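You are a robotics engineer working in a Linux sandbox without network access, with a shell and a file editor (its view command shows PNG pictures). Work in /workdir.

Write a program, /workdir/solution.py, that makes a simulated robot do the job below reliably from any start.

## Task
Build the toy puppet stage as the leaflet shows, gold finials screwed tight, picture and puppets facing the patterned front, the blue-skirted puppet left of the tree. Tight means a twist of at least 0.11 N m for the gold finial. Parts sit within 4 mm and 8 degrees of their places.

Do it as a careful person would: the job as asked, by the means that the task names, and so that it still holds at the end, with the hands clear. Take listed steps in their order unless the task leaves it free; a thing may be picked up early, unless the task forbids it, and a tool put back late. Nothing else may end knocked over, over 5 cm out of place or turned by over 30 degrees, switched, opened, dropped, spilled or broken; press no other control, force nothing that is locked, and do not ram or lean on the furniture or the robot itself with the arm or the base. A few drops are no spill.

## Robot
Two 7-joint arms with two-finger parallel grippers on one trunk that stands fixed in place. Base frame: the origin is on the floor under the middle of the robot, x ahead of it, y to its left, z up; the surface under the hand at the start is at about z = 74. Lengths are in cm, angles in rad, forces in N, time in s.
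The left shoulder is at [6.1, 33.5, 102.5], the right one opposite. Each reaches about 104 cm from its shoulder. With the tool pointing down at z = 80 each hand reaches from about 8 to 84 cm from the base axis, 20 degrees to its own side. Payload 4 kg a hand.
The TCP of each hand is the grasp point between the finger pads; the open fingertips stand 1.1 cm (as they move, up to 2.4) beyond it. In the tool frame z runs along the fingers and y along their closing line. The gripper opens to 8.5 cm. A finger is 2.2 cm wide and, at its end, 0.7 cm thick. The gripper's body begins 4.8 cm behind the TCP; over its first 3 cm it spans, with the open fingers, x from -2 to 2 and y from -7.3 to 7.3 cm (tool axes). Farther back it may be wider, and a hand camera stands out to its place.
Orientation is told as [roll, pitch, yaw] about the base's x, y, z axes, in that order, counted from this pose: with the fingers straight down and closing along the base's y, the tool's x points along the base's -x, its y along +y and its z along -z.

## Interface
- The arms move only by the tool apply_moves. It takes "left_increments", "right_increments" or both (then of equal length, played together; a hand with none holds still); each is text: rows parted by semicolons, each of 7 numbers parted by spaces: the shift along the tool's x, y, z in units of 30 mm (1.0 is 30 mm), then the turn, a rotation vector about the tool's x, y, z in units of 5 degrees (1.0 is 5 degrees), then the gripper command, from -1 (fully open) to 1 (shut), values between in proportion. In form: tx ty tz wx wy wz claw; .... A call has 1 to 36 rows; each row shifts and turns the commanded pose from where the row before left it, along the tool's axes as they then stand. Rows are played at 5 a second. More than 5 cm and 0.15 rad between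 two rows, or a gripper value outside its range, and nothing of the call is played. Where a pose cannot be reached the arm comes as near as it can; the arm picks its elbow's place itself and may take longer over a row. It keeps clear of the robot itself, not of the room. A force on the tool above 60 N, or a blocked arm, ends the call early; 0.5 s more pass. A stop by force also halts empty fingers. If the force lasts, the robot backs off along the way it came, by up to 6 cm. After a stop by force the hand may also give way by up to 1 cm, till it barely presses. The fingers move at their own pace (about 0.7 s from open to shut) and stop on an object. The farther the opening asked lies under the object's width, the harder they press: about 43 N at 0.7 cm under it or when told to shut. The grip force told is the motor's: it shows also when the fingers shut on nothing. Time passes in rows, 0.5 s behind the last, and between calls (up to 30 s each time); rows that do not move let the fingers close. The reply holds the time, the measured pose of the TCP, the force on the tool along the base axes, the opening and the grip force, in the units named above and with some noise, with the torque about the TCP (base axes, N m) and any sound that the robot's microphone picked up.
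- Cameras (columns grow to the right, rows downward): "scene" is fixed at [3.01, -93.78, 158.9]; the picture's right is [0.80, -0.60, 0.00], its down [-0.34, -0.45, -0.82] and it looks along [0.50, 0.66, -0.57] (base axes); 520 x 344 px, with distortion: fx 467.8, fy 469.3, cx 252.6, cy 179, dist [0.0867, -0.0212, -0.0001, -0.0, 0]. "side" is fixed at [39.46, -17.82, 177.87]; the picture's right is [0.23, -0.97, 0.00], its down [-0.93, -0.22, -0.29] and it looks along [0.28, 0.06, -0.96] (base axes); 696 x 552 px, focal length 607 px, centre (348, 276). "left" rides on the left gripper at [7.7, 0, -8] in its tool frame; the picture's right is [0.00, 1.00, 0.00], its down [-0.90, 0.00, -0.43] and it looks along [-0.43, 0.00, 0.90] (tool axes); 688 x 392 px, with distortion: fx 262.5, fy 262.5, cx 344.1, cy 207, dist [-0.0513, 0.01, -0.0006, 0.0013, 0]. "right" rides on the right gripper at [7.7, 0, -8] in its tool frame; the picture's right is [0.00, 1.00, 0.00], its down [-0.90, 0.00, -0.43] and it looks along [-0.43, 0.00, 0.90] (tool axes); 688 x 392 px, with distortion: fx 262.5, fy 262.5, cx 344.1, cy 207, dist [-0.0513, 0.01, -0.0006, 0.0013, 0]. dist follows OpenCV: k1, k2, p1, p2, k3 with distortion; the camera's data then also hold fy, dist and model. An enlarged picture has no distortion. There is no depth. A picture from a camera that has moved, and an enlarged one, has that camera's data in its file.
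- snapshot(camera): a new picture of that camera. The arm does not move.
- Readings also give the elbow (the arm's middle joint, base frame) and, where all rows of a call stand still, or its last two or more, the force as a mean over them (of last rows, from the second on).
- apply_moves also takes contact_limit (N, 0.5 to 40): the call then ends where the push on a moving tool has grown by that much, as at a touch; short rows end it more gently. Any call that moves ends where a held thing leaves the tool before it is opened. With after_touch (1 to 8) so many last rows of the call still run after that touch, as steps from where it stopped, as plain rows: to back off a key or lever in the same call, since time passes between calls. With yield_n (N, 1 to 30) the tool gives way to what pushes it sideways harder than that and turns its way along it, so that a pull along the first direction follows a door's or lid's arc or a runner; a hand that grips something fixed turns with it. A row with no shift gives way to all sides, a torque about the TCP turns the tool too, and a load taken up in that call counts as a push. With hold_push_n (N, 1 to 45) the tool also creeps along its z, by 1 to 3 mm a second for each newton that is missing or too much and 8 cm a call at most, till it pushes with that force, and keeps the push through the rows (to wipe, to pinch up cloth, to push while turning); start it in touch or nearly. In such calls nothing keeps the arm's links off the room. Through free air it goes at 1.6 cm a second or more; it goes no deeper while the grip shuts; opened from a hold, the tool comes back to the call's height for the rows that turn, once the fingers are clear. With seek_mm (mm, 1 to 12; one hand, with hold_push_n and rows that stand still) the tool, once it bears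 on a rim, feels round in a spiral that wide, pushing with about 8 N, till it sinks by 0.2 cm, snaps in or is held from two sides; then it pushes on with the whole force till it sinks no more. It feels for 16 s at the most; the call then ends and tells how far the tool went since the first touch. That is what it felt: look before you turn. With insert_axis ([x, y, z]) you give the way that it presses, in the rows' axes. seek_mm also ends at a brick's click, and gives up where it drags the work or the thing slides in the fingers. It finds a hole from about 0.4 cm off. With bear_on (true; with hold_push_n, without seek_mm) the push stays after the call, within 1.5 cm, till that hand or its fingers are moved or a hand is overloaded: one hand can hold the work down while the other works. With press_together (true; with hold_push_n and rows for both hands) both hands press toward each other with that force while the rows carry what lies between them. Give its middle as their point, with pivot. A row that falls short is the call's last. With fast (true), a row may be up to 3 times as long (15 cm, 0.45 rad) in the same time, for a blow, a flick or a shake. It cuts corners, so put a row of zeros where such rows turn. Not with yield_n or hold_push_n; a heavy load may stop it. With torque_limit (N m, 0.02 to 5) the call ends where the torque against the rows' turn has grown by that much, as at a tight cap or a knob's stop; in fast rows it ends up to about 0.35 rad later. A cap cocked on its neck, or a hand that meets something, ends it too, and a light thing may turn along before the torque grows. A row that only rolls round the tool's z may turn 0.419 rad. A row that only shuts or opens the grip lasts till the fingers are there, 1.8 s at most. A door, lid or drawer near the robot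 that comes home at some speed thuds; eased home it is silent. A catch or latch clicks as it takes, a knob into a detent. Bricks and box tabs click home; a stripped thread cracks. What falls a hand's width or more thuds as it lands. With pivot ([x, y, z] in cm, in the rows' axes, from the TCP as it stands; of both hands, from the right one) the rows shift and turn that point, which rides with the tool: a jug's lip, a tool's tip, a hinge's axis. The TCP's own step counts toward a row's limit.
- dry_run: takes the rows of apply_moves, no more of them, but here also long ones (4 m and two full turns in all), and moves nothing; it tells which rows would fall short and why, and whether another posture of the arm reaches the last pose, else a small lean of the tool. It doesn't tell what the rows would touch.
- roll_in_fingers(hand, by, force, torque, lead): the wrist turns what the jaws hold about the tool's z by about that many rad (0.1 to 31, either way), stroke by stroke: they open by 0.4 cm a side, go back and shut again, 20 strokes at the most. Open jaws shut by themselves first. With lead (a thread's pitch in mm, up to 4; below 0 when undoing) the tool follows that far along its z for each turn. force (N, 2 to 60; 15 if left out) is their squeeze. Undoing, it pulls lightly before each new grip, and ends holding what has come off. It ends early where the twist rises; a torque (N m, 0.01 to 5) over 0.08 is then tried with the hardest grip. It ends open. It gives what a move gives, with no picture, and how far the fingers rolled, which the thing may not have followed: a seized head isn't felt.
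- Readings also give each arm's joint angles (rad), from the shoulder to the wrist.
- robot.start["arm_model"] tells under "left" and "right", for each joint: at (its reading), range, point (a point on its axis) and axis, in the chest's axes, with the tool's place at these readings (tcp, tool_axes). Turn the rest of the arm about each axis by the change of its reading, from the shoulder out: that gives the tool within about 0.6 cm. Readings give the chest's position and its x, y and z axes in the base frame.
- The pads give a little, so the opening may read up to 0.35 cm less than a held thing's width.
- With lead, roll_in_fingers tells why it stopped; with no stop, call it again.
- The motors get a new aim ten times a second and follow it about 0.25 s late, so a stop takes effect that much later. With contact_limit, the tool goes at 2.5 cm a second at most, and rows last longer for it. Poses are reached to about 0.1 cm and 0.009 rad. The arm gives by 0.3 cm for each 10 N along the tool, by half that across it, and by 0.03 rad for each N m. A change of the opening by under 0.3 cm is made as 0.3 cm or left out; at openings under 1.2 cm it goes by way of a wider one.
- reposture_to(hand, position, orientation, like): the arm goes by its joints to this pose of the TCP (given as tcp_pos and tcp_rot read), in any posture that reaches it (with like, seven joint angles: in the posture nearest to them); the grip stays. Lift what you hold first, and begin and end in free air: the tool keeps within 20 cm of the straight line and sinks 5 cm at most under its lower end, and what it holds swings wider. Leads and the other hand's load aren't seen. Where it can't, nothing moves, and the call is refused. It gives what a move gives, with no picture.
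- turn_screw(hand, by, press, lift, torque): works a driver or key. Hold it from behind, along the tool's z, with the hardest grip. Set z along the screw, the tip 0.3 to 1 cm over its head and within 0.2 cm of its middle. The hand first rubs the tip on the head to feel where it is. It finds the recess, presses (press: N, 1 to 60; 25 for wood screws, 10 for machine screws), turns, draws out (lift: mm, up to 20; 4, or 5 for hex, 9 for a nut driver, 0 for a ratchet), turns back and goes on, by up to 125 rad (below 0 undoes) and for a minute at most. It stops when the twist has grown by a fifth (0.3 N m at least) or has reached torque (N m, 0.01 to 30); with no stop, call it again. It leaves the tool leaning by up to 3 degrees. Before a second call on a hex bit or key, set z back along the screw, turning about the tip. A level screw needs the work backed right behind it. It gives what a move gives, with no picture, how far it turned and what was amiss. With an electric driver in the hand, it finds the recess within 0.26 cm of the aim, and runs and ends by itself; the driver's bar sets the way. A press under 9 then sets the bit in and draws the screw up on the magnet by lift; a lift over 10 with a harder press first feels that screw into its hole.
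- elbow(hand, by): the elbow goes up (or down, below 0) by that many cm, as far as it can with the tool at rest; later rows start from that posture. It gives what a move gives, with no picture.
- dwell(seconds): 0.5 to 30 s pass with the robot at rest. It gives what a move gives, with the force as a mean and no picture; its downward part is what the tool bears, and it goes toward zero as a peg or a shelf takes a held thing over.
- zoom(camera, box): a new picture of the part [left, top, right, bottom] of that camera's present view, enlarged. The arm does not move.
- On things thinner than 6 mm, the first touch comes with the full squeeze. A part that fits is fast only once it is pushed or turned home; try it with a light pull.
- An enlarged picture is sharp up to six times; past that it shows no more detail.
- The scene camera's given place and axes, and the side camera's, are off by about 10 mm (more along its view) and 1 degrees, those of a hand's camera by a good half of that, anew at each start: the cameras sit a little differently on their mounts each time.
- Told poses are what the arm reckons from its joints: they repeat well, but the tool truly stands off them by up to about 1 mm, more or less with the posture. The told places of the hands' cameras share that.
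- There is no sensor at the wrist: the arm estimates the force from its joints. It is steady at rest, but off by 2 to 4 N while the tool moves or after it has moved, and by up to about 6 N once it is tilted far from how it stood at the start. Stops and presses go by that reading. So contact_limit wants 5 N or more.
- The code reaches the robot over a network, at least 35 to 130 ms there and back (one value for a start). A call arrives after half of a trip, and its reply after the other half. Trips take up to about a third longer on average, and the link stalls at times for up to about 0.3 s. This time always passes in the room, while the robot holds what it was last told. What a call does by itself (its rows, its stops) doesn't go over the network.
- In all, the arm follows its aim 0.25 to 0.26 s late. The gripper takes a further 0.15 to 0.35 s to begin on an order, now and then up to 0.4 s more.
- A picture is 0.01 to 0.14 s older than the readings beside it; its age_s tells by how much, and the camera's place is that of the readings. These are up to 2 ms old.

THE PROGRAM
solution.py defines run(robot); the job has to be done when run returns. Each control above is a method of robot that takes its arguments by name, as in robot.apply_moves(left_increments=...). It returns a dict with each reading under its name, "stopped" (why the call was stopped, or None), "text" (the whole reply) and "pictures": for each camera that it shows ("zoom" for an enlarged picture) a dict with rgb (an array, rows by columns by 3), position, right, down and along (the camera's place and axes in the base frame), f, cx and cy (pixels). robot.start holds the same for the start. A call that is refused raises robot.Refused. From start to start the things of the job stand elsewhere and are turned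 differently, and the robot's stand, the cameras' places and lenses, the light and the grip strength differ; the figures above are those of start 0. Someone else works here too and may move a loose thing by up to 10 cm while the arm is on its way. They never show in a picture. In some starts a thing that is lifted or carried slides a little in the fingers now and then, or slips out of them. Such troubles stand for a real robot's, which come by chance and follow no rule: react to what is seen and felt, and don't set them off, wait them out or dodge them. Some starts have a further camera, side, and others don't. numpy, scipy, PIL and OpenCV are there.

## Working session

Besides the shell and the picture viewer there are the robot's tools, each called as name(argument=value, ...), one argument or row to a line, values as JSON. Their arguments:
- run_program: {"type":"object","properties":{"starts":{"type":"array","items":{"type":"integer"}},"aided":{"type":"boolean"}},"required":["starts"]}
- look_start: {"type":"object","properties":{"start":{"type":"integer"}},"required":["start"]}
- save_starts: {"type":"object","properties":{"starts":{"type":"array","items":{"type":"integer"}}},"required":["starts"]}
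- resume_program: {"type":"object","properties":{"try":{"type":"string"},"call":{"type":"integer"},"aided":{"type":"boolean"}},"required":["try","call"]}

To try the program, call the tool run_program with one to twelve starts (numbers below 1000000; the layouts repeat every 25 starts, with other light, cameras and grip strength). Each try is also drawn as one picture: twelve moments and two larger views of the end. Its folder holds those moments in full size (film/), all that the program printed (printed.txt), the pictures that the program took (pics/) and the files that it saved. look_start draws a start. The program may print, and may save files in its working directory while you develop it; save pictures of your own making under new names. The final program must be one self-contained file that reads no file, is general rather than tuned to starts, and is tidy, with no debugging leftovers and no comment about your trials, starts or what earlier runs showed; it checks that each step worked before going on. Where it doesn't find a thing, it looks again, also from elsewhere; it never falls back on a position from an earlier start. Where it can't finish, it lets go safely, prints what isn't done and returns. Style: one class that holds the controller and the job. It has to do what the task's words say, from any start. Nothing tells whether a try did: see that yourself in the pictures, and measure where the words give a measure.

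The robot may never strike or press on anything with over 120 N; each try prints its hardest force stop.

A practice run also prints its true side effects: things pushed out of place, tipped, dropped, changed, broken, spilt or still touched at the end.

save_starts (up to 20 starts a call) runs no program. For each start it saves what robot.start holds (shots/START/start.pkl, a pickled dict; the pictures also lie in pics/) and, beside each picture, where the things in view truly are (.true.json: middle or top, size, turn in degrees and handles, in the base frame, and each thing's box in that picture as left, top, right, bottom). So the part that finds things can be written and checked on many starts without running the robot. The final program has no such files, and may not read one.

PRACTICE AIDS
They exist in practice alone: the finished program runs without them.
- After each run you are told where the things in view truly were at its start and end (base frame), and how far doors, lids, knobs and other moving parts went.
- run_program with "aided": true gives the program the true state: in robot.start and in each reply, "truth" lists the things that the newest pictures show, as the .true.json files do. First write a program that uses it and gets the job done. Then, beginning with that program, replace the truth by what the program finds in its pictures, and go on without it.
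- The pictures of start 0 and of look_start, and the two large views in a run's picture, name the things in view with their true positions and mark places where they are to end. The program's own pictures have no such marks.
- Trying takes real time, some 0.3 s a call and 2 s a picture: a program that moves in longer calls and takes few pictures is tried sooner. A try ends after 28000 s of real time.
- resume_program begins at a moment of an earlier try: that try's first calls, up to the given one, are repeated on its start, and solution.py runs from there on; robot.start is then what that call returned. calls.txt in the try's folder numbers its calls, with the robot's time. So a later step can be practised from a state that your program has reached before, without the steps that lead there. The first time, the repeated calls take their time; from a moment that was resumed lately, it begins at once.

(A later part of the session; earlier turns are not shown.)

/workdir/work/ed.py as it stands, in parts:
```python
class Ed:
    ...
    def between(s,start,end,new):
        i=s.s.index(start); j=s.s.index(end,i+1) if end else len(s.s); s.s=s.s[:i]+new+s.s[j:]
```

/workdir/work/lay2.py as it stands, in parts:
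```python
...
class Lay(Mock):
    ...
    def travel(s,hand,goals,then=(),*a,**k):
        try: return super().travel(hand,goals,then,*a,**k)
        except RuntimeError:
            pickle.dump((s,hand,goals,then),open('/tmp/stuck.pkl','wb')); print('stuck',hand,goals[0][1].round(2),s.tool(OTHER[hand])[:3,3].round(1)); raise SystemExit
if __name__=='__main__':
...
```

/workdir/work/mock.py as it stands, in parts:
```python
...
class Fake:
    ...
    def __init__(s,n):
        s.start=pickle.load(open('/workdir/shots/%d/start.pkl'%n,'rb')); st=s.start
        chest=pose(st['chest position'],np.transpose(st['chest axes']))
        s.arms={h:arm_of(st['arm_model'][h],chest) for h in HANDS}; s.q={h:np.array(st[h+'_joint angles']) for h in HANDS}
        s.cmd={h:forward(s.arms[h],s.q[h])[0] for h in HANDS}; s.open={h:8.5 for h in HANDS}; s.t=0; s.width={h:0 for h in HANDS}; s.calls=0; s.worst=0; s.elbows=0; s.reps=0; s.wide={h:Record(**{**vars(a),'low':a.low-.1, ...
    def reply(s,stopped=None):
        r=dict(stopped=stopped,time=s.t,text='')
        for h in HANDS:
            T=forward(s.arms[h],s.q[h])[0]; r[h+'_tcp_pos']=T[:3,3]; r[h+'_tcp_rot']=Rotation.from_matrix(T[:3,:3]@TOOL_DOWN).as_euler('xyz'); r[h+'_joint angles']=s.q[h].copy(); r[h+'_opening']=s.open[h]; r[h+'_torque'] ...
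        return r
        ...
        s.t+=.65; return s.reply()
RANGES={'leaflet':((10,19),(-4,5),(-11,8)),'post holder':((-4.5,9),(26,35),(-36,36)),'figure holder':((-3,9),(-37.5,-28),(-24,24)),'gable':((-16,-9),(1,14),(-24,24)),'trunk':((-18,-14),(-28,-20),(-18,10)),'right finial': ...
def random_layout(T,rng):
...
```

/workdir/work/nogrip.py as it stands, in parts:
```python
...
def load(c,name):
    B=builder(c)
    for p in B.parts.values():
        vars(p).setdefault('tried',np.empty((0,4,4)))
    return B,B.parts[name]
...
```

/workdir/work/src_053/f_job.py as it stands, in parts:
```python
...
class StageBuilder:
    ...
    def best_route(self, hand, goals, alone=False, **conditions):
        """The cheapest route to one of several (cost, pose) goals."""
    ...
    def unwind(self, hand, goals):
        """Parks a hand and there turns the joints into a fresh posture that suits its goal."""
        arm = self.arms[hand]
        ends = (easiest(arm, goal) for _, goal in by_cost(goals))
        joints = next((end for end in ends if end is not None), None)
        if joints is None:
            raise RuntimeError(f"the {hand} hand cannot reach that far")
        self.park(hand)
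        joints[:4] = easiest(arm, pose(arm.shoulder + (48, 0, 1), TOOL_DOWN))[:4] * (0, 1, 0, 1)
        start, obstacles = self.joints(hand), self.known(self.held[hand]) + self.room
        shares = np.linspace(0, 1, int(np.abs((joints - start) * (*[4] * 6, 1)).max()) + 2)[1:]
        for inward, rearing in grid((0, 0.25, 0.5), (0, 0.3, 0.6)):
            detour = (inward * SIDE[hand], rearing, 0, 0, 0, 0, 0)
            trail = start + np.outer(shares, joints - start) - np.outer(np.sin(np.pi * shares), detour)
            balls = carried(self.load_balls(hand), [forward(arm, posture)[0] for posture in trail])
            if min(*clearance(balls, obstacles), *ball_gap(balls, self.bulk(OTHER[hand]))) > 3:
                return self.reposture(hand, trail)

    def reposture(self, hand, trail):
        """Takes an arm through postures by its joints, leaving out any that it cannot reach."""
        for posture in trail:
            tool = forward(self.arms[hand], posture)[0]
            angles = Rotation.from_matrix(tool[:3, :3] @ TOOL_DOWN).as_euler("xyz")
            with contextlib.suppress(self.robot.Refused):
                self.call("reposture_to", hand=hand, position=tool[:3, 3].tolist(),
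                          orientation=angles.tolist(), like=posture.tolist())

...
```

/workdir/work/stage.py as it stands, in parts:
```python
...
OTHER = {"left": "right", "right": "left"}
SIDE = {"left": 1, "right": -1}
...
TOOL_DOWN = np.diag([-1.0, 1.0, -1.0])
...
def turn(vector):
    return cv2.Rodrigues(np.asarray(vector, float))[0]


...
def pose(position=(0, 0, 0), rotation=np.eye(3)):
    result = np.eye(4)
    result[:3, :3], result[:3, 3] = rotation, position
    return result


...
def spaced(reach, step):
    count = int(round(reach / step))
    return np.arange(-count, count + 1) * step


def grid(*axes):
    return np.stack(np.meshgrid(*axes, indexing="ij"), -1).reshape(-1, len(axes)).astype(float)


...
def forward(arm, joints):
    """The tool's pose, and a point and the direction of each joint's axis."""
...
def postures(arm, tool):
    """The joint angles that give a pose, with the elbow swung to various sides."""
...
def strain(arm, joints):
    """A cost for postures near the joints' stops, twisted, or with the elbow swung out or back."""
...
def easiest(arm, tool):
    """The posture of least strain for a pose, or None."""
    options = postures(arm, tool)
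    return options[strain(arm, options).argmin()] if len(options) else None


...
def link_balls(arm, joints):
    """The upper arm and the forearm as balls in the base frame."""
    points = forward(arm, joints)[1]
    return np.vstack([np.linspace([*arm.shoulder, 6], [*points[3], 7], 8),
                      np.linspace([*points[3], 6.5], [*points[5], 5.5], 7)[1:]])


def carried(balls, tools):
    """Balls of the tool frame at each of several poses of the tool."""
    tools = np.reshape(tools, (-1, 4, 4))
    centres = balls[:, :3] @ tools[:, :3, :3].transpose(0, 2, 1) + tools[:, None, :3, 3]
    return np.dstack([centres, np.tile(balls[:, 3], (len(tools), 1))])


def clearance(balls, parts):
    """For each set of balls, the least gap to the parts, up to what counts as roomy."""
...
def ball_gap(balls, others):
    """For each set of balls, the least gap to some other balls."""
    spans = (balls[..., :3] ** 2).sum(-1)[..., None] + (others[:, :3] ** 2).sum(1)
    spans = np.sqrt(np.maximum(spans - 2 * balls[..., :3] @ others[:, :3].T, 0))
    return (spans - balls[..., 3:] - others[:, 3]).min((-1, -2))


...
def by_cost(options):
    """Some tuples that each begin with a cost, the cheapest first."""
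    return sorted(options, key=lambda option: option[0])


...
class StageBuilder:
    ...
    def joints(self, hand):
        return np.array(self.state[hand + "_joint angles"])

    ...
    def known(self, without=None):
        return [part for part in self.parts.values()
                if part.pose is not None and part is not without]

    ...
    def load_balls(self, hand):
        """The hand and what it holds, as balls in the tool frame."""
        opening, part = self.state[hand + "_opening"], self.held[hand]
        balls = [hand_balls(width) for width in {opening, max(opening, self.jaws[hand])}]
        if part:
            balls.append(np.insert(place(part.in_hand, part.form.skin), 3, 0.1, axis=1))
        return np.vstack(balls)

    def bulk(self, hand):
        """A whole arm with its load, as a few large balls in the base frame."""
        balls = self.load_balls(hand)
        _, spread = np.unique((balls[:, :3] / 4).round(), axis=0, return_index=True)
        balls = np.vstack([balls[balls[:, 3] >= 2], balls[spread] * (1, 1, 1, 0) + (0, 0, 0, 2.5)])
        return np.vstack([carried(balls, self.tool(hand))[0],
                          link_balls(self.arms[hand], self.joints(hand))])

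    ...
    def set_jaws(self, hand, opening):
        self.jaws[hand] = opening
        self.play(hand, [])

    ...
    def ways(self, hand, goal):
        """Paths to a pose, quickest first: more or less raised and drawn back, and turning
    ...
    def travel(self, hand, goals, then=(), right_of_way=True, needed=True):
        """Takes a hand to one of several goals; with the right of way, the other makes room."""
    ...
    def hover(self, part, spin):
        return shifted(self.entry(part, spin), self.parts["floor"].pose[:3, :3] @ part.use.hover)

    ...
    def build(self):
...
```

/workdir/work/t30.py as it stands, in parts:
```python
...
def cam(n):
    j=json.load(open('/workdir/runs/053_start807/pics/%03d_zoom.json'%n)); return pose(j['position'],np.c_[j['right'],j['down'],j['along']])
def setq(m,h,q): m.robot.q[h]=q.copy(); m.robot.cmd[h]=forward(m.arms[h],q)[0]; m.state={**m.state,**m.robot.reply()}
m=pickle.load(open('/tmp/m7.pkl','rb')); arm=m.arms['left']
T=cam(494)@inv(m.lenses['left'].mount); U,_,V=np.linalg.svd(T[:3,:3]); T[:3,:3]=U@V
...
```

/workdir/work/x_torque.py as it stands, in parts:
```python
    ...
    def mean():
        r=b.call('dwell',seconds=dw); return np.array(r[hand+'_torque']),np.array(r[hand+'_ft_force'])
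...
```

View /workdir/work/m.png

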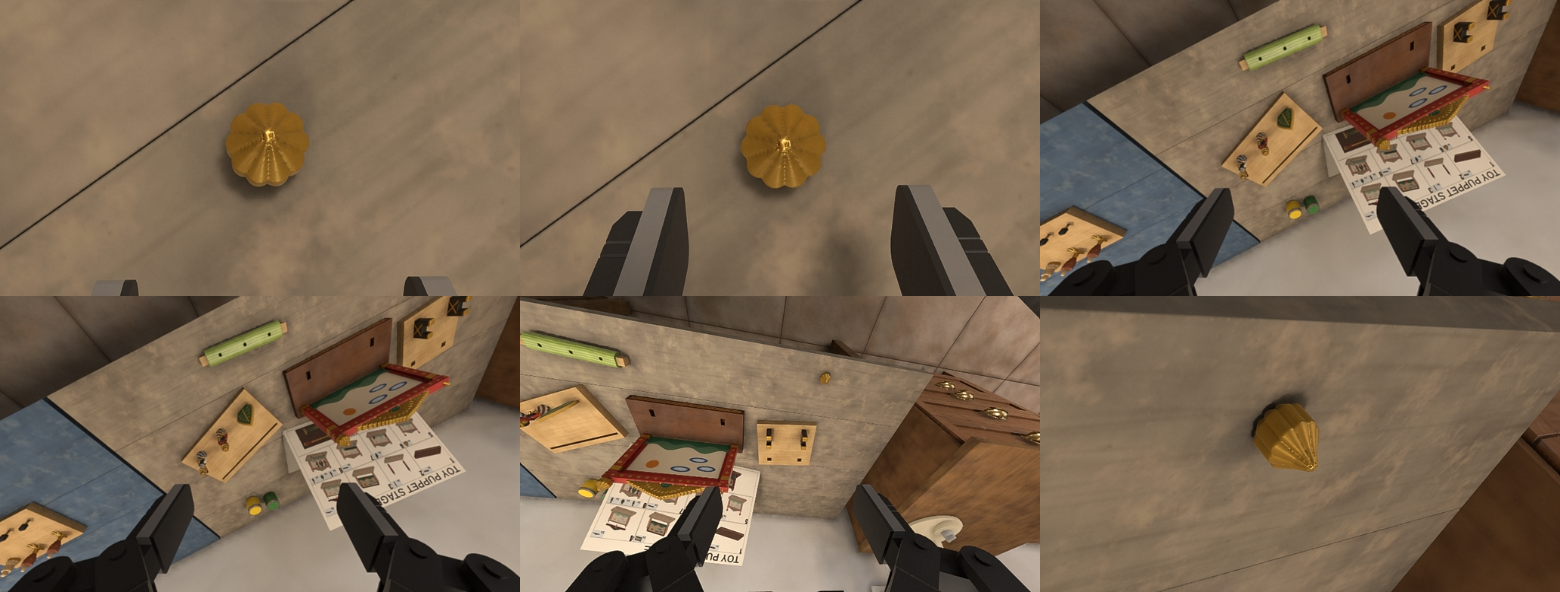

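```bash
cd /workdir/work; export OMP_NUM_THREADS=1 OPENBLAS_NUM_THREADS=1; cat > t31.py <<'EOF'
from mock import *
import json,copy
def cam(n):
    j=json.load(open('/workdir/runs/053_start807/pics/%03d_zoom.json'%n)); return pose(j['position'],np.c_[j['right'],j['down'],j['along']])
def setq(m,h,q): m.robot.q[h]=q.copy(); m.robot.cmd[h]=forward(m.arms[h],q)[0]; m.state={**m.state,**m.robot.reply()}
m=pickle.load(open('/tmp/m7.pkl','rb')); arm=m.arms['left']
T=cam(494)@inv(m.lenses['left'].mount); U,_,V=np.linalg.svd(T[:3,:3]); T[:3,:3]=U@V
Q=postures(arm,T); Q=Q[np.argsort(strain(arm,Q))]; D=[]
for q in Q:
    if all(np.abs(q-d).max()>.5 for d in D) and strain(arm,q)<5: D.append(q)
for q in D:
        m=pickle.load(open('/tmp/m7.pkl','rb')); p=m.parts['left finial']; g=p.use.grips[5]
        setq(m,'left',q); m.robot.width['left']=2.5; m.set_jaws('left',0); p.in_hand=inv(g.pose); p.grip=g; m.held['left']=p
        goal=m.hover(p,0)@g.pose; print(q.round(2),'%.1f'%strain(arm,q),end=' ')
        try: m.travel('left',[(0,goal)]); print('ok',m.robot.reps)
        except RuntimeError as e: print('FAIL',e,m.robot.reps,m.joints('left').round(2)); pickle.dump((m,goal),open('/tmp/stuck.pkl','wb'))
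EOF
timeout 500 python t31.py
```

```text
[-0.24  0.74  0.    1.83 -1.05  0.52  1.93] 0.0 ok 0
[-0.09  0.75  0.22  1.83  1.94 -0.64 -1.1 ] 0.2 ok 3
[-0.52  0.78 -0.43  1.83 -0.47  0.33  1.46] 0.2 ok 0
[ 0.17  0.83  0.63  1.83 -1.41  0.9   2.14] 0.4 ok 0
[-0.74  0.9  -0.8   1.83  0.47  0.33  0.61] 0.6 ok 0
[ 0.27  0.9   0.8   1.83  1.65 -1.03 -0.98] 0.7 ok 0
[-0.52  0.78 -0.43  1.83  2.67 -0.33 -1.68] 0.9 ok 0
[-0.88  1.06 -1.1   1.83  1.04  0.52  0.14] 1.2 ok 0
[-0.74  0.9  -0.8   1.83 -2.67 -0.33 -2.53] 1.3 ok 0
[ 0.45  1.15  1.24  1.83 -1.7   1.43  2.15] 1.6 ok 0
[ 0.48  1.25  1.36  1.83  1.38 -1.56 -1.01] 2.0 ok 0
```

```bash
cd /workdir/work; cp ../solution.py final_053.py; cat > ../solution.py <<'EOF'
import sys; sys.path.insert(0,'/workdir/work')
from devrun import *
def run(robot):
    s=robot.start; pickle.dump({k:v for k,v in s.items() if k!='pictures'},open('/tmp/state807.pkl','wb')); print(s['text'])
EOF
```

```text
(no output)
```

resume_program(
  try="053_start807",
  call=466,
  aided=true,
)

```text
start 807: the program ran to its end; ended at 699 s after 0 calls; force stops 0; side effects: stage finial0 is still touched; picture: runs/054_start807/film.png
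truly, at the start (base frame, cm): stage floor middle [67.5, -11.0, 75.2], turned -99.0 degrees; grooved stage post middle [80.2, 21.0, 84.2], turned -93.0 degrees; black trestle middle [70.2, 21.4, 77.4], turned -93.0 degrees; grooved stage post middle [79.7, 11.0, 84.2], turned 87.0 degrees; black trestle middle [69.7, 11.4, 77.4], turned -93.0 degrees; painted backdrop middle [71.6, -44.4, 81.8], turned -77.0 degrees; carved gable middle [55.4, -4.9, 76.7], turned -102.0 degrees; green banana trunk middle [47.6, -29.6, 75.4], turned -104.0 degrees; blue-skirted little puppet middle [63.0, -54.6, 79.7], turned -77.0 degrees; leaf-shaped tree middle [59.1, -38.1, 80.0], turned -77.0 degrees; red-faced little puppet middle [61.0, -46.4, 79.7], turned -77.0 degrees; gold finial middle [63.4, 30.7, 75.5], turned -80.0 degrees; gold finial middle [59.3, 24.1, 75.5], turned -92.0 degrees; post holder middle [74.4, 16.2, 75.1], turned -93.0 degrees; figure holder middle [65.8, -45.8, 75.1], turned -77.0 degrees
truly, at the end (base frame, cm): stage floor middle [67.5, -11.0, 75.2], turned -99.0 degrees; grooved stage post middle [73.8, 0.7, 84.4], turned -99.0 degrees; black trestle middle [70.2, 21.4, 77.4], turned -93.0 degrees; grooved stage post middle [69.7, -24.0, 84.4], turned 77.0 degrees; black trestle middle [69.7, 11.4, 77.4], turned -93.0 degrees; painted backdrop middle [71.8, -11.6, 83.8], turned -99.0 degrees; carved gable middle [71.8, -11.7, 94.1], turned -99.0 degrees; green banana trunk middle [47.6, -29.6, 75.4], turned -104.0 degrees; blue-skirted little puppet middle [63.0, -54.6, 79.7], turned -77.0 degrees; leaf-shaped tree middle [59.1, -38.1, 80.0], turned -77.0 degrees; red-faced little puppet middle [61.0, -46.4, 79.7], turned -77.0 degrees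; gold finial middle [54.1, 45.1, 103.7], turned -47.0 degrees; gold finial middle [69.7, -24.1, 94.4], turned -155.0 degrees; figure holder middle [65.8, -45.8, 75.1], turned -77.0 degrees
time: 699.2
left_tcp_pos: [54.12, 45.14, 105.53]
left_tcp_rot: [0.002, -0.003, 3.002]
left_ft_force: [0.9, -1.4, 1.0]
left_torque: [0.14, 0.08, 0.15]
left_opening: 2.54
left_grasp_force: 21.8
left_joint angles: [0.154, 0.504, 0.698, 1.253, 2.826, -1.497, -2.496]
left_elbow: [26.52, 30.49, 139.12]
right_tcp_pos: [46.82, -38.1, 114.05]
right_tcp_rot: [0.302, -0.183, -0.587]
right_ft_force: [1.5, 0.5, 0.7]
right_torque: [0.08, 0.45, 0.24]
right_opening: 8.5
right_grasp_force: 0.1
right_joint angles: [-0.304, 0.031, 0.005, 1.585, -0.251, 1.276, 2.934]
right_elbow: [7.1, -33.91, 144.52]
left joints allow a turn about the tool's z of: [5.585, -1.047]
chest position: [-0.01, 0.01, 102.5]
chest axes: [[1.0, 0.0, 0.0], [0.0, 1.0, 0.0], [0.0, 0.0, 1.0]]
```

```bash
cd /workdir/work; cp final_053.py ../solution.py
```

```text
(no output)
```

```bash
cd /workdir/work; export OMP_NUM_THREADS=1 OPENBLAS_NUM_THREADS=1; cat > t32.py <<'EOF'
from mock import *
def setq(m,h,q): m.robot.q[h]=np.array(q); m.robot.cmd[h]=forward(m.arms[h],np.array(q))[0]; m.state={**m.state,**m.robot.reply()}
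for gi,spins in ((5,(0,.524,5.236,5.76)),):
  for spin in spins:
    m=pickle.load(open('/tmp/m7.pkl','rb')); p=m.parts['left finial']; g=p.use.grips[gi]; arm=m.arms['left']
    setq(m,'left',[0.154, 0.504, 0.698, 1.253, 2.826, -1.497, -2.496]); setq(m,'right',[-0.304, 0.031, 0.005, 1.585, -0.251, 1.276, 2.934])
    m.robot.width['left']=2.5; m.set_jaws('left',0); p.in_hand=inv(g.pose); p.grip=g; m.held['left']=p
    goal=m.hover(p,spin)@g.pose; print(spin,len(list(m.ways('left',goal))),end=' ')
    hand='left'; joints=easiest(arm,goal); joints[:4] = easiest(arm, pose(arm.shoulder + (48, 0, 1), TOOL_DOWN))[:4] * (0, 1, 0, 1)
    start, obstacles = m.joints(hand), m.known(m.held[hand]) + m.room
    shares = np.linspace(0, 1, int(np.abs((joints - start) * (*[4] * 6, 1)).max()) + 2)[1:]; print(joints.round(2))
    for inward, rearing in grid((0, 0.25, 0.5), (0, 0.3, 0.6)):
        detour = (inward * SIDE[hand], rearing, 0, 0, 0, 0, 0)
        trail = start + np.outer(shares, joints - start) - np.outer(np.sin(np.pi * shares), detour)
        balls = carried(m.load_balls(hand), [forward(arm, posture)[0] for posture in trail])
        print('   ',inward,rearing,clearance(balls, obstacles).round(1),ball_gap(balls, m.bulk(OTHER[hand])).min().round(1))
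    try: m.travel('left',[(0,goal)]); print('ok',m.robot.reps)
    except RuntimeError as e: print('FAIL',e,m.robot.reps,m.joints('left').round(2))
EOF
timeout 500 python t32.py
```

```text
0 0 [-0.    0.58 -0.    1.35  0.23  0.89 -0.47]
    0.0 0.0 [ 4.   4.   4.   4.   4.   3.2  0.7 -0.8 -0.4  3.2  4. ] 61.2
    0.0 0.3 [ 4.   4.   4.   4.   4.   4.   2.4 -0.2 -0.1  3.3  4. ] 61.2
    0.0 0.6 [4.  4.  4.  4.  4.  4.  4.  4.  0.4 3.5 4. ] 61.2
    0.25 0.0 [  4.    1.8  -2.7  -6.1  -9.3 -12.4 -11.3  -9.6  -7.4  -1.2   4. ] 61.2
    0.25 0.3 [ 4.   3.7  0.1 -1.9  2.7  3.9  0.5 -4.9 -5.6 -1.2  4. ] 61.2
    0.25 0.6 [ 4.   4.   4.   4.   4.   4.   4.   4.  -1.8 -1.   4. ] 61.2
    0.5 0.0 [ 4.   1.1 -2.3 -3.4 -2.5 -1.  -0.2 -0.8 -2.2 -3.4  4. ] 61.2
    0.5 0.3 [ 4.   3.   1.3  2.5  4.   4.   4.   3.6 -0.4 -2.6  4. ] 61.2
    0.5 0.6 [ 4.   4.   4.   4.   4.   4.   4.   4.   3.3 -2.   4. ] 61.2
FAIL the left hand has no clear way 0 [ 0.16  0.5   0.7   1.26  2.83 -1.49 -2.5 ]
0.524 20 [-0.    0.58 -0.    1.35  0.46  1.26 -1.08]
    0.0 0.0 [ 4.   4.   4.   4.   3.1  0.3 -2.5 -6.  -7.3 -2.7  2.2  4. ] 61.1
    0.0 0.3 [ 4.   4.   4.   4.   4.   4.   2.3 -3.4 -4.7 -1.2  3.3  4. ] 61.1
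    0.0 0.6 [4.  4.  4.  4.  4.  4.  4.  4.  3.2 1.7 4.  4. ] 61.1
    0.25 0.0 [  4.    1.6  -3.2  -6.8 -11.  -10.6  -8.1  -5.   -2.    0.1   3.8   4. ] 61.1
    0.25 0.3 [ 4.   3.  -1.  -4.1  1.3  4.   3.   1.3  2.   2.3  4.   4. ] 61.1
    0.25 0.6 [4.  4.  3.5 4.  4.  4.  4.  4.  4.  4.  4.  4. ] 61.1
    0.5 0.0 [ 3.8  1.2 -1.3 -2.  -0.5  2.2  4.   4.   4.   4.   4.   4. ] 61.1
    0.5 0.3 [4.  3.5 1.8 3.3 4.  4.  4.  4.  4.  4.  4.  4. ] 61.1
    0.5 0.6 [4. 4. 4. 4. 4. 4. 4. 4. 4. 4. 4. 4.] 61.1
ok 0
5.236 21 [-0.    0.58 -0.    1.35 -0.44  1.21  1.03]
    0.0 0.0 [ 4.   4.   4.   4.   4.   4.   1.3 -0.9 -2.2 -0.9  2.7  4.   4.   4. ] 51.6
    0.0 0.3 [ 4.   4.   4.   4.   4.   4.   4.   2.8 -1.6 -0.4  3.2  4.   4.   4. ] 51.6
    0.0 0.6 [4.  4.  4.  4.  4.  4.  4.  4.  4.  2.4 4.  4.  4.  4. ] 51.6
    0.25 0.0 [  4.    2.7  -1.4  -4.5  -7.8 -11.5 -11.4  -8.9  -6.5  -5.2  -2.5   2.9   4.    4. ] 51.6
    0.25 0.3 [ 4.   4.   1.2 -1.3  0.8  4.   4.   2.2 -0.7 -1.2 -1.4  3.6  4.   4. ] 51.6
    0.25 0.6 [4.  4.  4.  4.  4.  4.  4.  4.  4.  4.  1.9 4.  4.  4. ] 51.6
    0.5 0.0 [ 4.   1.  -3.4 -5.3 -4.5 -1.8  1.4  3.9  4.   2.2 -0.3  1.1  4.   4. ] 51.6
    0.5 0.3 [ 4.   2.6 -0.7 -0.3  3.6  4.   4.   4.   4.   4.   2.9  1.9  4.   4. ] 51.6
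    0.5 0.6 [4. 4. 4. 4. 4. 4. 4. 4. 4. 4. 4. 3. 4. 4.] 51.6
ok 0
5.76 20 [-0.    0.58 -0.    1.35 -0.19  0.87  0.39]
    0.0 0.0 [4.  4.  4.  4.  4.  4.  3.6 1.4 0.5 1.3 4.  4.  4. ] 59.4
    0.0 0.3 [4.  4.  4.  4.  4.  4.  4.  4.  1.2 1.8 4.  4.  4. ] 59.4
    0.0 0.6 [4. 4. 4. 4. 4. 4. 4. 4. 4. 3. 4. 4. 4.] 59.4
    0.25 0.0 [  4.    3.3  -0.9  -3.8  -6.7  -9.5 -12.4 -12.  -10.6  -9.   -3.1   4.    4. ] 59.4
    0.25 0.3 [ 4.   4.   2.  -0.5  1.5  4.   4.   1.3 -4.6 -6.4 -2.4  4.   4. ] 59.4
    0.25 0.6 [ 4.   4.   4.   4.   4.   4.   4.   4.   4.  -0.3 -1.8  4.   4. ] 59.4
    0.5 0.0 [ 4.   1.  -2.6 -4.8 -4.7 -3.2 -1.4 -0.6 -1.  -2.5 -4.7  2.   4. ] 59.4
    0.5 0.3 [ 4.   3.4  0.2  0.3  3.4  4.   4.   4.   4.   0.2 -3.3  2.3  4. ] 59.4
    0.5 0.6 [ 4.   4.   4.   4.   4.   4.   4.   4.   4.   4.  -1.2  2.7  4. ] 59.4
ok 0
```

```bash
cd /workdir/work; export OMP_NUM_THREADS=1 OPENBLAS_NUM_THREADS=1; cat > unw.py <<'EOF'
from mock import *
import collections
C=collections.Counter()
def rooms(m,hand,start,goals,details):
    arm=m.arms[hand]
    joints=next((e for e in (easiest(arm,g) for _,g in by_cost(goals)) if e is not None),None)
    if joints is None: return None
    out=[]; obstacles=m.known(m.held[hand])+m.room; load=m.load_balls(hand); other=m.bulk(OTHER[hand])
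    for sw,re,up in details:
        joints[:4] = easiest(arm, pose(arm.shoulder + (48, 0, 1), TOOL_DOWN))[:4] * (0, 1, 0, 1); joints[1]-=up
        shares = np.linspace(0, 1, int(np.abs((joints - start) * (*[4] * 6, 1)).max()) + 2)[1:]
        trail = start + np.outer(shares, joints - start) - np.outer(np.sin(np.pi * shares), (sw*SIDE[hand],re,0,0,0,0,0))
        balls = carried(load, [forward(arm, q)[0] for q in trail]); out.append(min(*clearance(balls, obstacles), *ball_gap(balls, other)))
        if out[-1]>3: break
    return max(out)
OLD=grid((0,.25,.5),(0,.3,.6),[0]); BOTH=grid((0,-.25,.25,-.5,.5),(0,.3,.6),[0]); UP=np.vstack([BOTH,grid((0,-.25,.25,-.5,.5),(0,.3),[.3])])
class U(Mock):
    def travel(s,hand,goals,then=(),right_of_way=True,needed=True):
        if needed:
            arm=s.arms[hand]; rng=s.dice
            wrist=arm.shoulder+(48,12*SIDE[hand],34); T=pose(wrist,turn(np.random.uniform(-3,3)*Z)@TOOL_DOWN)@pose(arm.hand*Z)
            Q=postures(arm,T); Q=Q[(Q[:,5]<0)&(Q[:,1]>0)&(strain(arm,Q)<4)]
            if len(Q):
                q=Q[np.random.randint(len(Q))]; r=[rooms(s,hand,q,goals,D) for D in (OLD,BOTH,UP)]
                if r[0] is not None:
                    k=(hand,s.held[hand].kind if s.held[hand] else '-'); C[k+('n',)]+=1
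                    for name,x in zip(('old','both','up'),r): C[k+(name,)]+=x<=3
                    C[k+('up1.5',)]+=r[2]<=1.5
        return super().travel(hand,goals,then,right_of_way,needed)
np.random.seed(int(eval(sys.argv[1])[0]))
for n in eval(sys.argv[1]): U(n).build()
for k in sorted({k[:2] for k in C}): print(k,[C[k+(x,)] for x in ('n','old','both','up','up1.5')])
EOF
timeout 400 python unw.py "[0,3,7,9]" > o1.txt 2>&1 & timeout 400 python unw.py "[12,15,19,23]" > o2.txt 2>&1; wait; cat o1.txt o2.txt
```

```text
('left', '-') [66, np.int64(32), np.int64(25), np.int64(5), np.int64(2)]
('left', 'finial') [4, np.int64(0), np.int64(0), np.int64(0), np.int64(0)]
('left', 'post') [8, np.int64(5), np.int64(4), np.int64(4), np.int64(4)]
('left', 'trestle') [8, np.int64(3), np.int64(0), np.int64(0), np.int64(0)]
('right', '-') [68, np.int64(13), np.int64(13), np.int64(0), np.int64(0)]
('right', 'backdrop') [4, np.int64(2), np.int64(0), np.int64(0), np.int64(0)]
('right', 'blue puppet') [4, np.int64(0), np.int64(0), np.int64(0), np.int64(0)]
('right', 'finial') [4, np.int64(0), np.int64(0), np.int64(0), np.int64(0)]
('right', 'gable') [4, np.int64(0), np.int64(0), np.int64(0), np.int64(0)]
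('right', 'red puppet') [4, np.int64(0), np.int64(0), np.int64(0), np.int64(0)]
('right', 'tree') [4, np.int64(0), np.int64(0), np.int64(0), np.int64(0)]
('right', 'trunk') [4, np.int64(4), np.int64(4), np.int64(0), np.int64(0)]
('left', '-') [67, np.int64(29), np.int64(23), np.int64(3), np.int64(1)]
('left', 'finial') [4, np.int64(1), np.int64(0), np.int64(0), np.int64(0)]
('left', 'post') [8, np.int64(5), np.int64(4), np.int64(4), np.int64(4)]
('left', 'trestle') [8, np.int64(3), np.int64(0), np.int64(0), np.int64(0)]
('right', '-') [69, np.int64(14), np.int64(14), np.int64(0), np.int64(0)]
('right', 'backdrop') [4, np.int64(2), np.int64(0), np.int64(0), np.int64(0)]
('right', 'blue puppet') [4, np.int64(0), np.int64(0), np.int64(0), np.int64(0)]
('right', 'finial') [4, np.int64(0), np.int64(0), np.int64(0), np.int64(0)]
('right', 'gable') [4, np.int64(0), np.int64(0), np.int64(0), np.int64(0)]
('right', 'red puppet') [4, np.int64(0), np.int64(0), np.int64(0), np.int64(0)]
('right', 'tree') [4, np.int64(0), np.int64(0), np.int64(0), np.int64(0)]
('right', 'trunk') [4, np.int64(4), np.int64(4), np.int64(0), np.int64(0)]
```

```bash
cd /workdir/work; export OMP_NUM_THREADS=1 OPENBLAS_NUM_THREADS=1; python - <<'PY'
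from ed import Ed
with Ed('src/f_job.py') as e:
    e.between('''        """Parks a hand and there turns the joints into a fresh posture that suits its goal."""''','''    def reposture(self, hand, trail):''','''        """Parks a hand and there turns the joints into a fresh posture that suits its goal. For
        room, the shoulder swings aside and rears up, on the way or for good."""
        arm = self.arms[hand]
        ends = (easiest(arm, goal) for _, goal in by_cost(goals))
        joints = next((end for end in ends if end is not None), None)
        if joints is None:
            raise RuntimeError(f"the {hand} hand cannot reach that far")
        self.park(hand)
        joints[:4] = easiest(arm, pose(arm.shoulder + (48, 0, 1), TOOL_DOWN))[:4] * (0, 1, 0, 1)
        start, obstacles = self.joints(hand), self.known(self.held[hand]) + self.room
        load, other = self.load_balls(hand), self.bulk(OTHER[hand])
        shares = np.linspace(0, 1, int(np.abs((joints - start) * (*[4] * 6, 1)).max()) + 2)[1:]
        for leans in sorted(grid(spaced(0.5, 0.25), (0, 0.3, 0.6), spaced(0.3, 0.3), (0, 0.3)),
                            key=norm):
            trail = start + np.outer(shares, joints - start)
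            trail[:, :2] -= np.c_[np.sin(np.pi * shares), shares] @ leans.reshape(2, 2)
            balls = np.hstack([carried(load, [forward(arm, posture)[0] for posture in trail]),
                               [link_balls(arm, posture) for posture in trail]])
            if min(*clearance(balls, obstacles), *ball_gap(balls, other)) > 3:
                return self.reposture(hand, trail)

''')
PY
sh mk.sh
cat > unw.py <<'EOF'
from mock import *
import collections
C=collections.Counter(); TT=[]
class U(Mock):
    probing=False
    def park(s,hand):
        if not s.probing: super().park(hand)
    def reposture(s,hand,trail):
        if not s.probing: return super().reposture(hand,trail)
        s.trail=trail
    def travel(s,hand,goals,then=(),right_of_way=True,needed=True):
        if needed and not s.probing:
            arm=s.arms[hand]
            wrist=arm.shoulder+(48,12*SIDE[hand],34); T=pose(wrist,turn(np.random.uniform(-3,3)*Z)@TOOL_DOWN)@pose(arm.hand*Z)
            Q=postures(arm,T); Q=Q[(Q[:,5]<0)&(Q[:,1]>0)&(strain(arm,Q)<4)]
            if len(Q):
                keep=s.robot.q[hand].copy(),s.robot.cmd[hand].copy(),s.state; q=Q[np.random.randint(len(Q))]
                s.state={**s.state,hand+'_joint angles':q}; s.probing=True; s.trail=None; t=time.process_time()
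                s.unwind(hand,goals); TT.append(time.process_time()-t)
                k=(hand,s.held[hand].kind if s.held[hand] else '-'); C[k+('n',)]+=1; C[k+('none',)]+=s.trail is None
                if s.trail is not None:
                    s.robot.q[hand]=s.trail[-1]; s.state={**s.state,**s.robot.reply()}
                    r=s.best_route(hand,goals,right_of_way,then=then,margin=.6); C[k+('noroute',)]+=r is None
                s.probing=False; s.robot.q[hand],s.robot.cmd[hand],s.state=keep
        return super().travel(hand,goals,then,right_of_way,needed)
np.random.seed(int(eval(sys.argv[1])[0]))
for n in eval(sys.argv[1]):
    m=U(n); m.build(); print(n,sum(p.done for p in m.parts.values()),m.robot.reps,round(m.robot.t))
for k in sorted({k[:2] for k in C}): print(k,[int(C[k+(x,)]) for x in ('n','none','noroute')])
print(np.mean(TT),max(TT))
EOF
timeout 500 python unw.py "[0,3,7,9]" > o1.txt 2>&1 & timeout 500 python unw.py "[12,15,19,23]" > o2.txt 2>&1; wait; cat o1.txt o2.txt
```

```text
0 12 0 1124
3 12 16 1397
7 12 12 1293
9 12 17 1380
('left', '-') [66, 0, 0]
('left', 'finial') [4, 0, 0]
('left', 'post') [8, 0, 0]
('left', 'trestle') [8, 0, 0]
('right', '-') [68, 0, 0]
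('right', 'backdrop') [4, 0, 0]
('right', 'blue puppet') [4, 0, 0]
('right', 'finial') [4, 0, 0]
('right', 'gable') [4, 0, 0]
('right', 'red puppet') [4, 0, 0]
('right', 'tree') [4, 0, 0]
('right', 'trunk') [4, 0, 0]
0.03259277784615455 0.2765949420000027
12 12 0 1124
15 12 29 1517
19 12 15 1343
23 12 3 1219
('left', '-') [67, 0, 0]
('left', 'finial') [4, 0, 0]
('left', 'post') [8, 0, 0]
('left', 'trestle') [8, 0, 0]
('right', '-') [69, 0, 0]
('right', 'backdrop') [4, 0, 0]
('right', 'blue puppet') [4, 0, 0]
('right', 'finial') [4, 0, 0]
('right', 'gable') [4, 0, 0]
('right', 'red puppet') [4, 0, 0]
('right', 'tree') [4, 0, 0]
('right', 'trunk') [4, 0, 0]
0.029255638440217443 0.320800265999992
```

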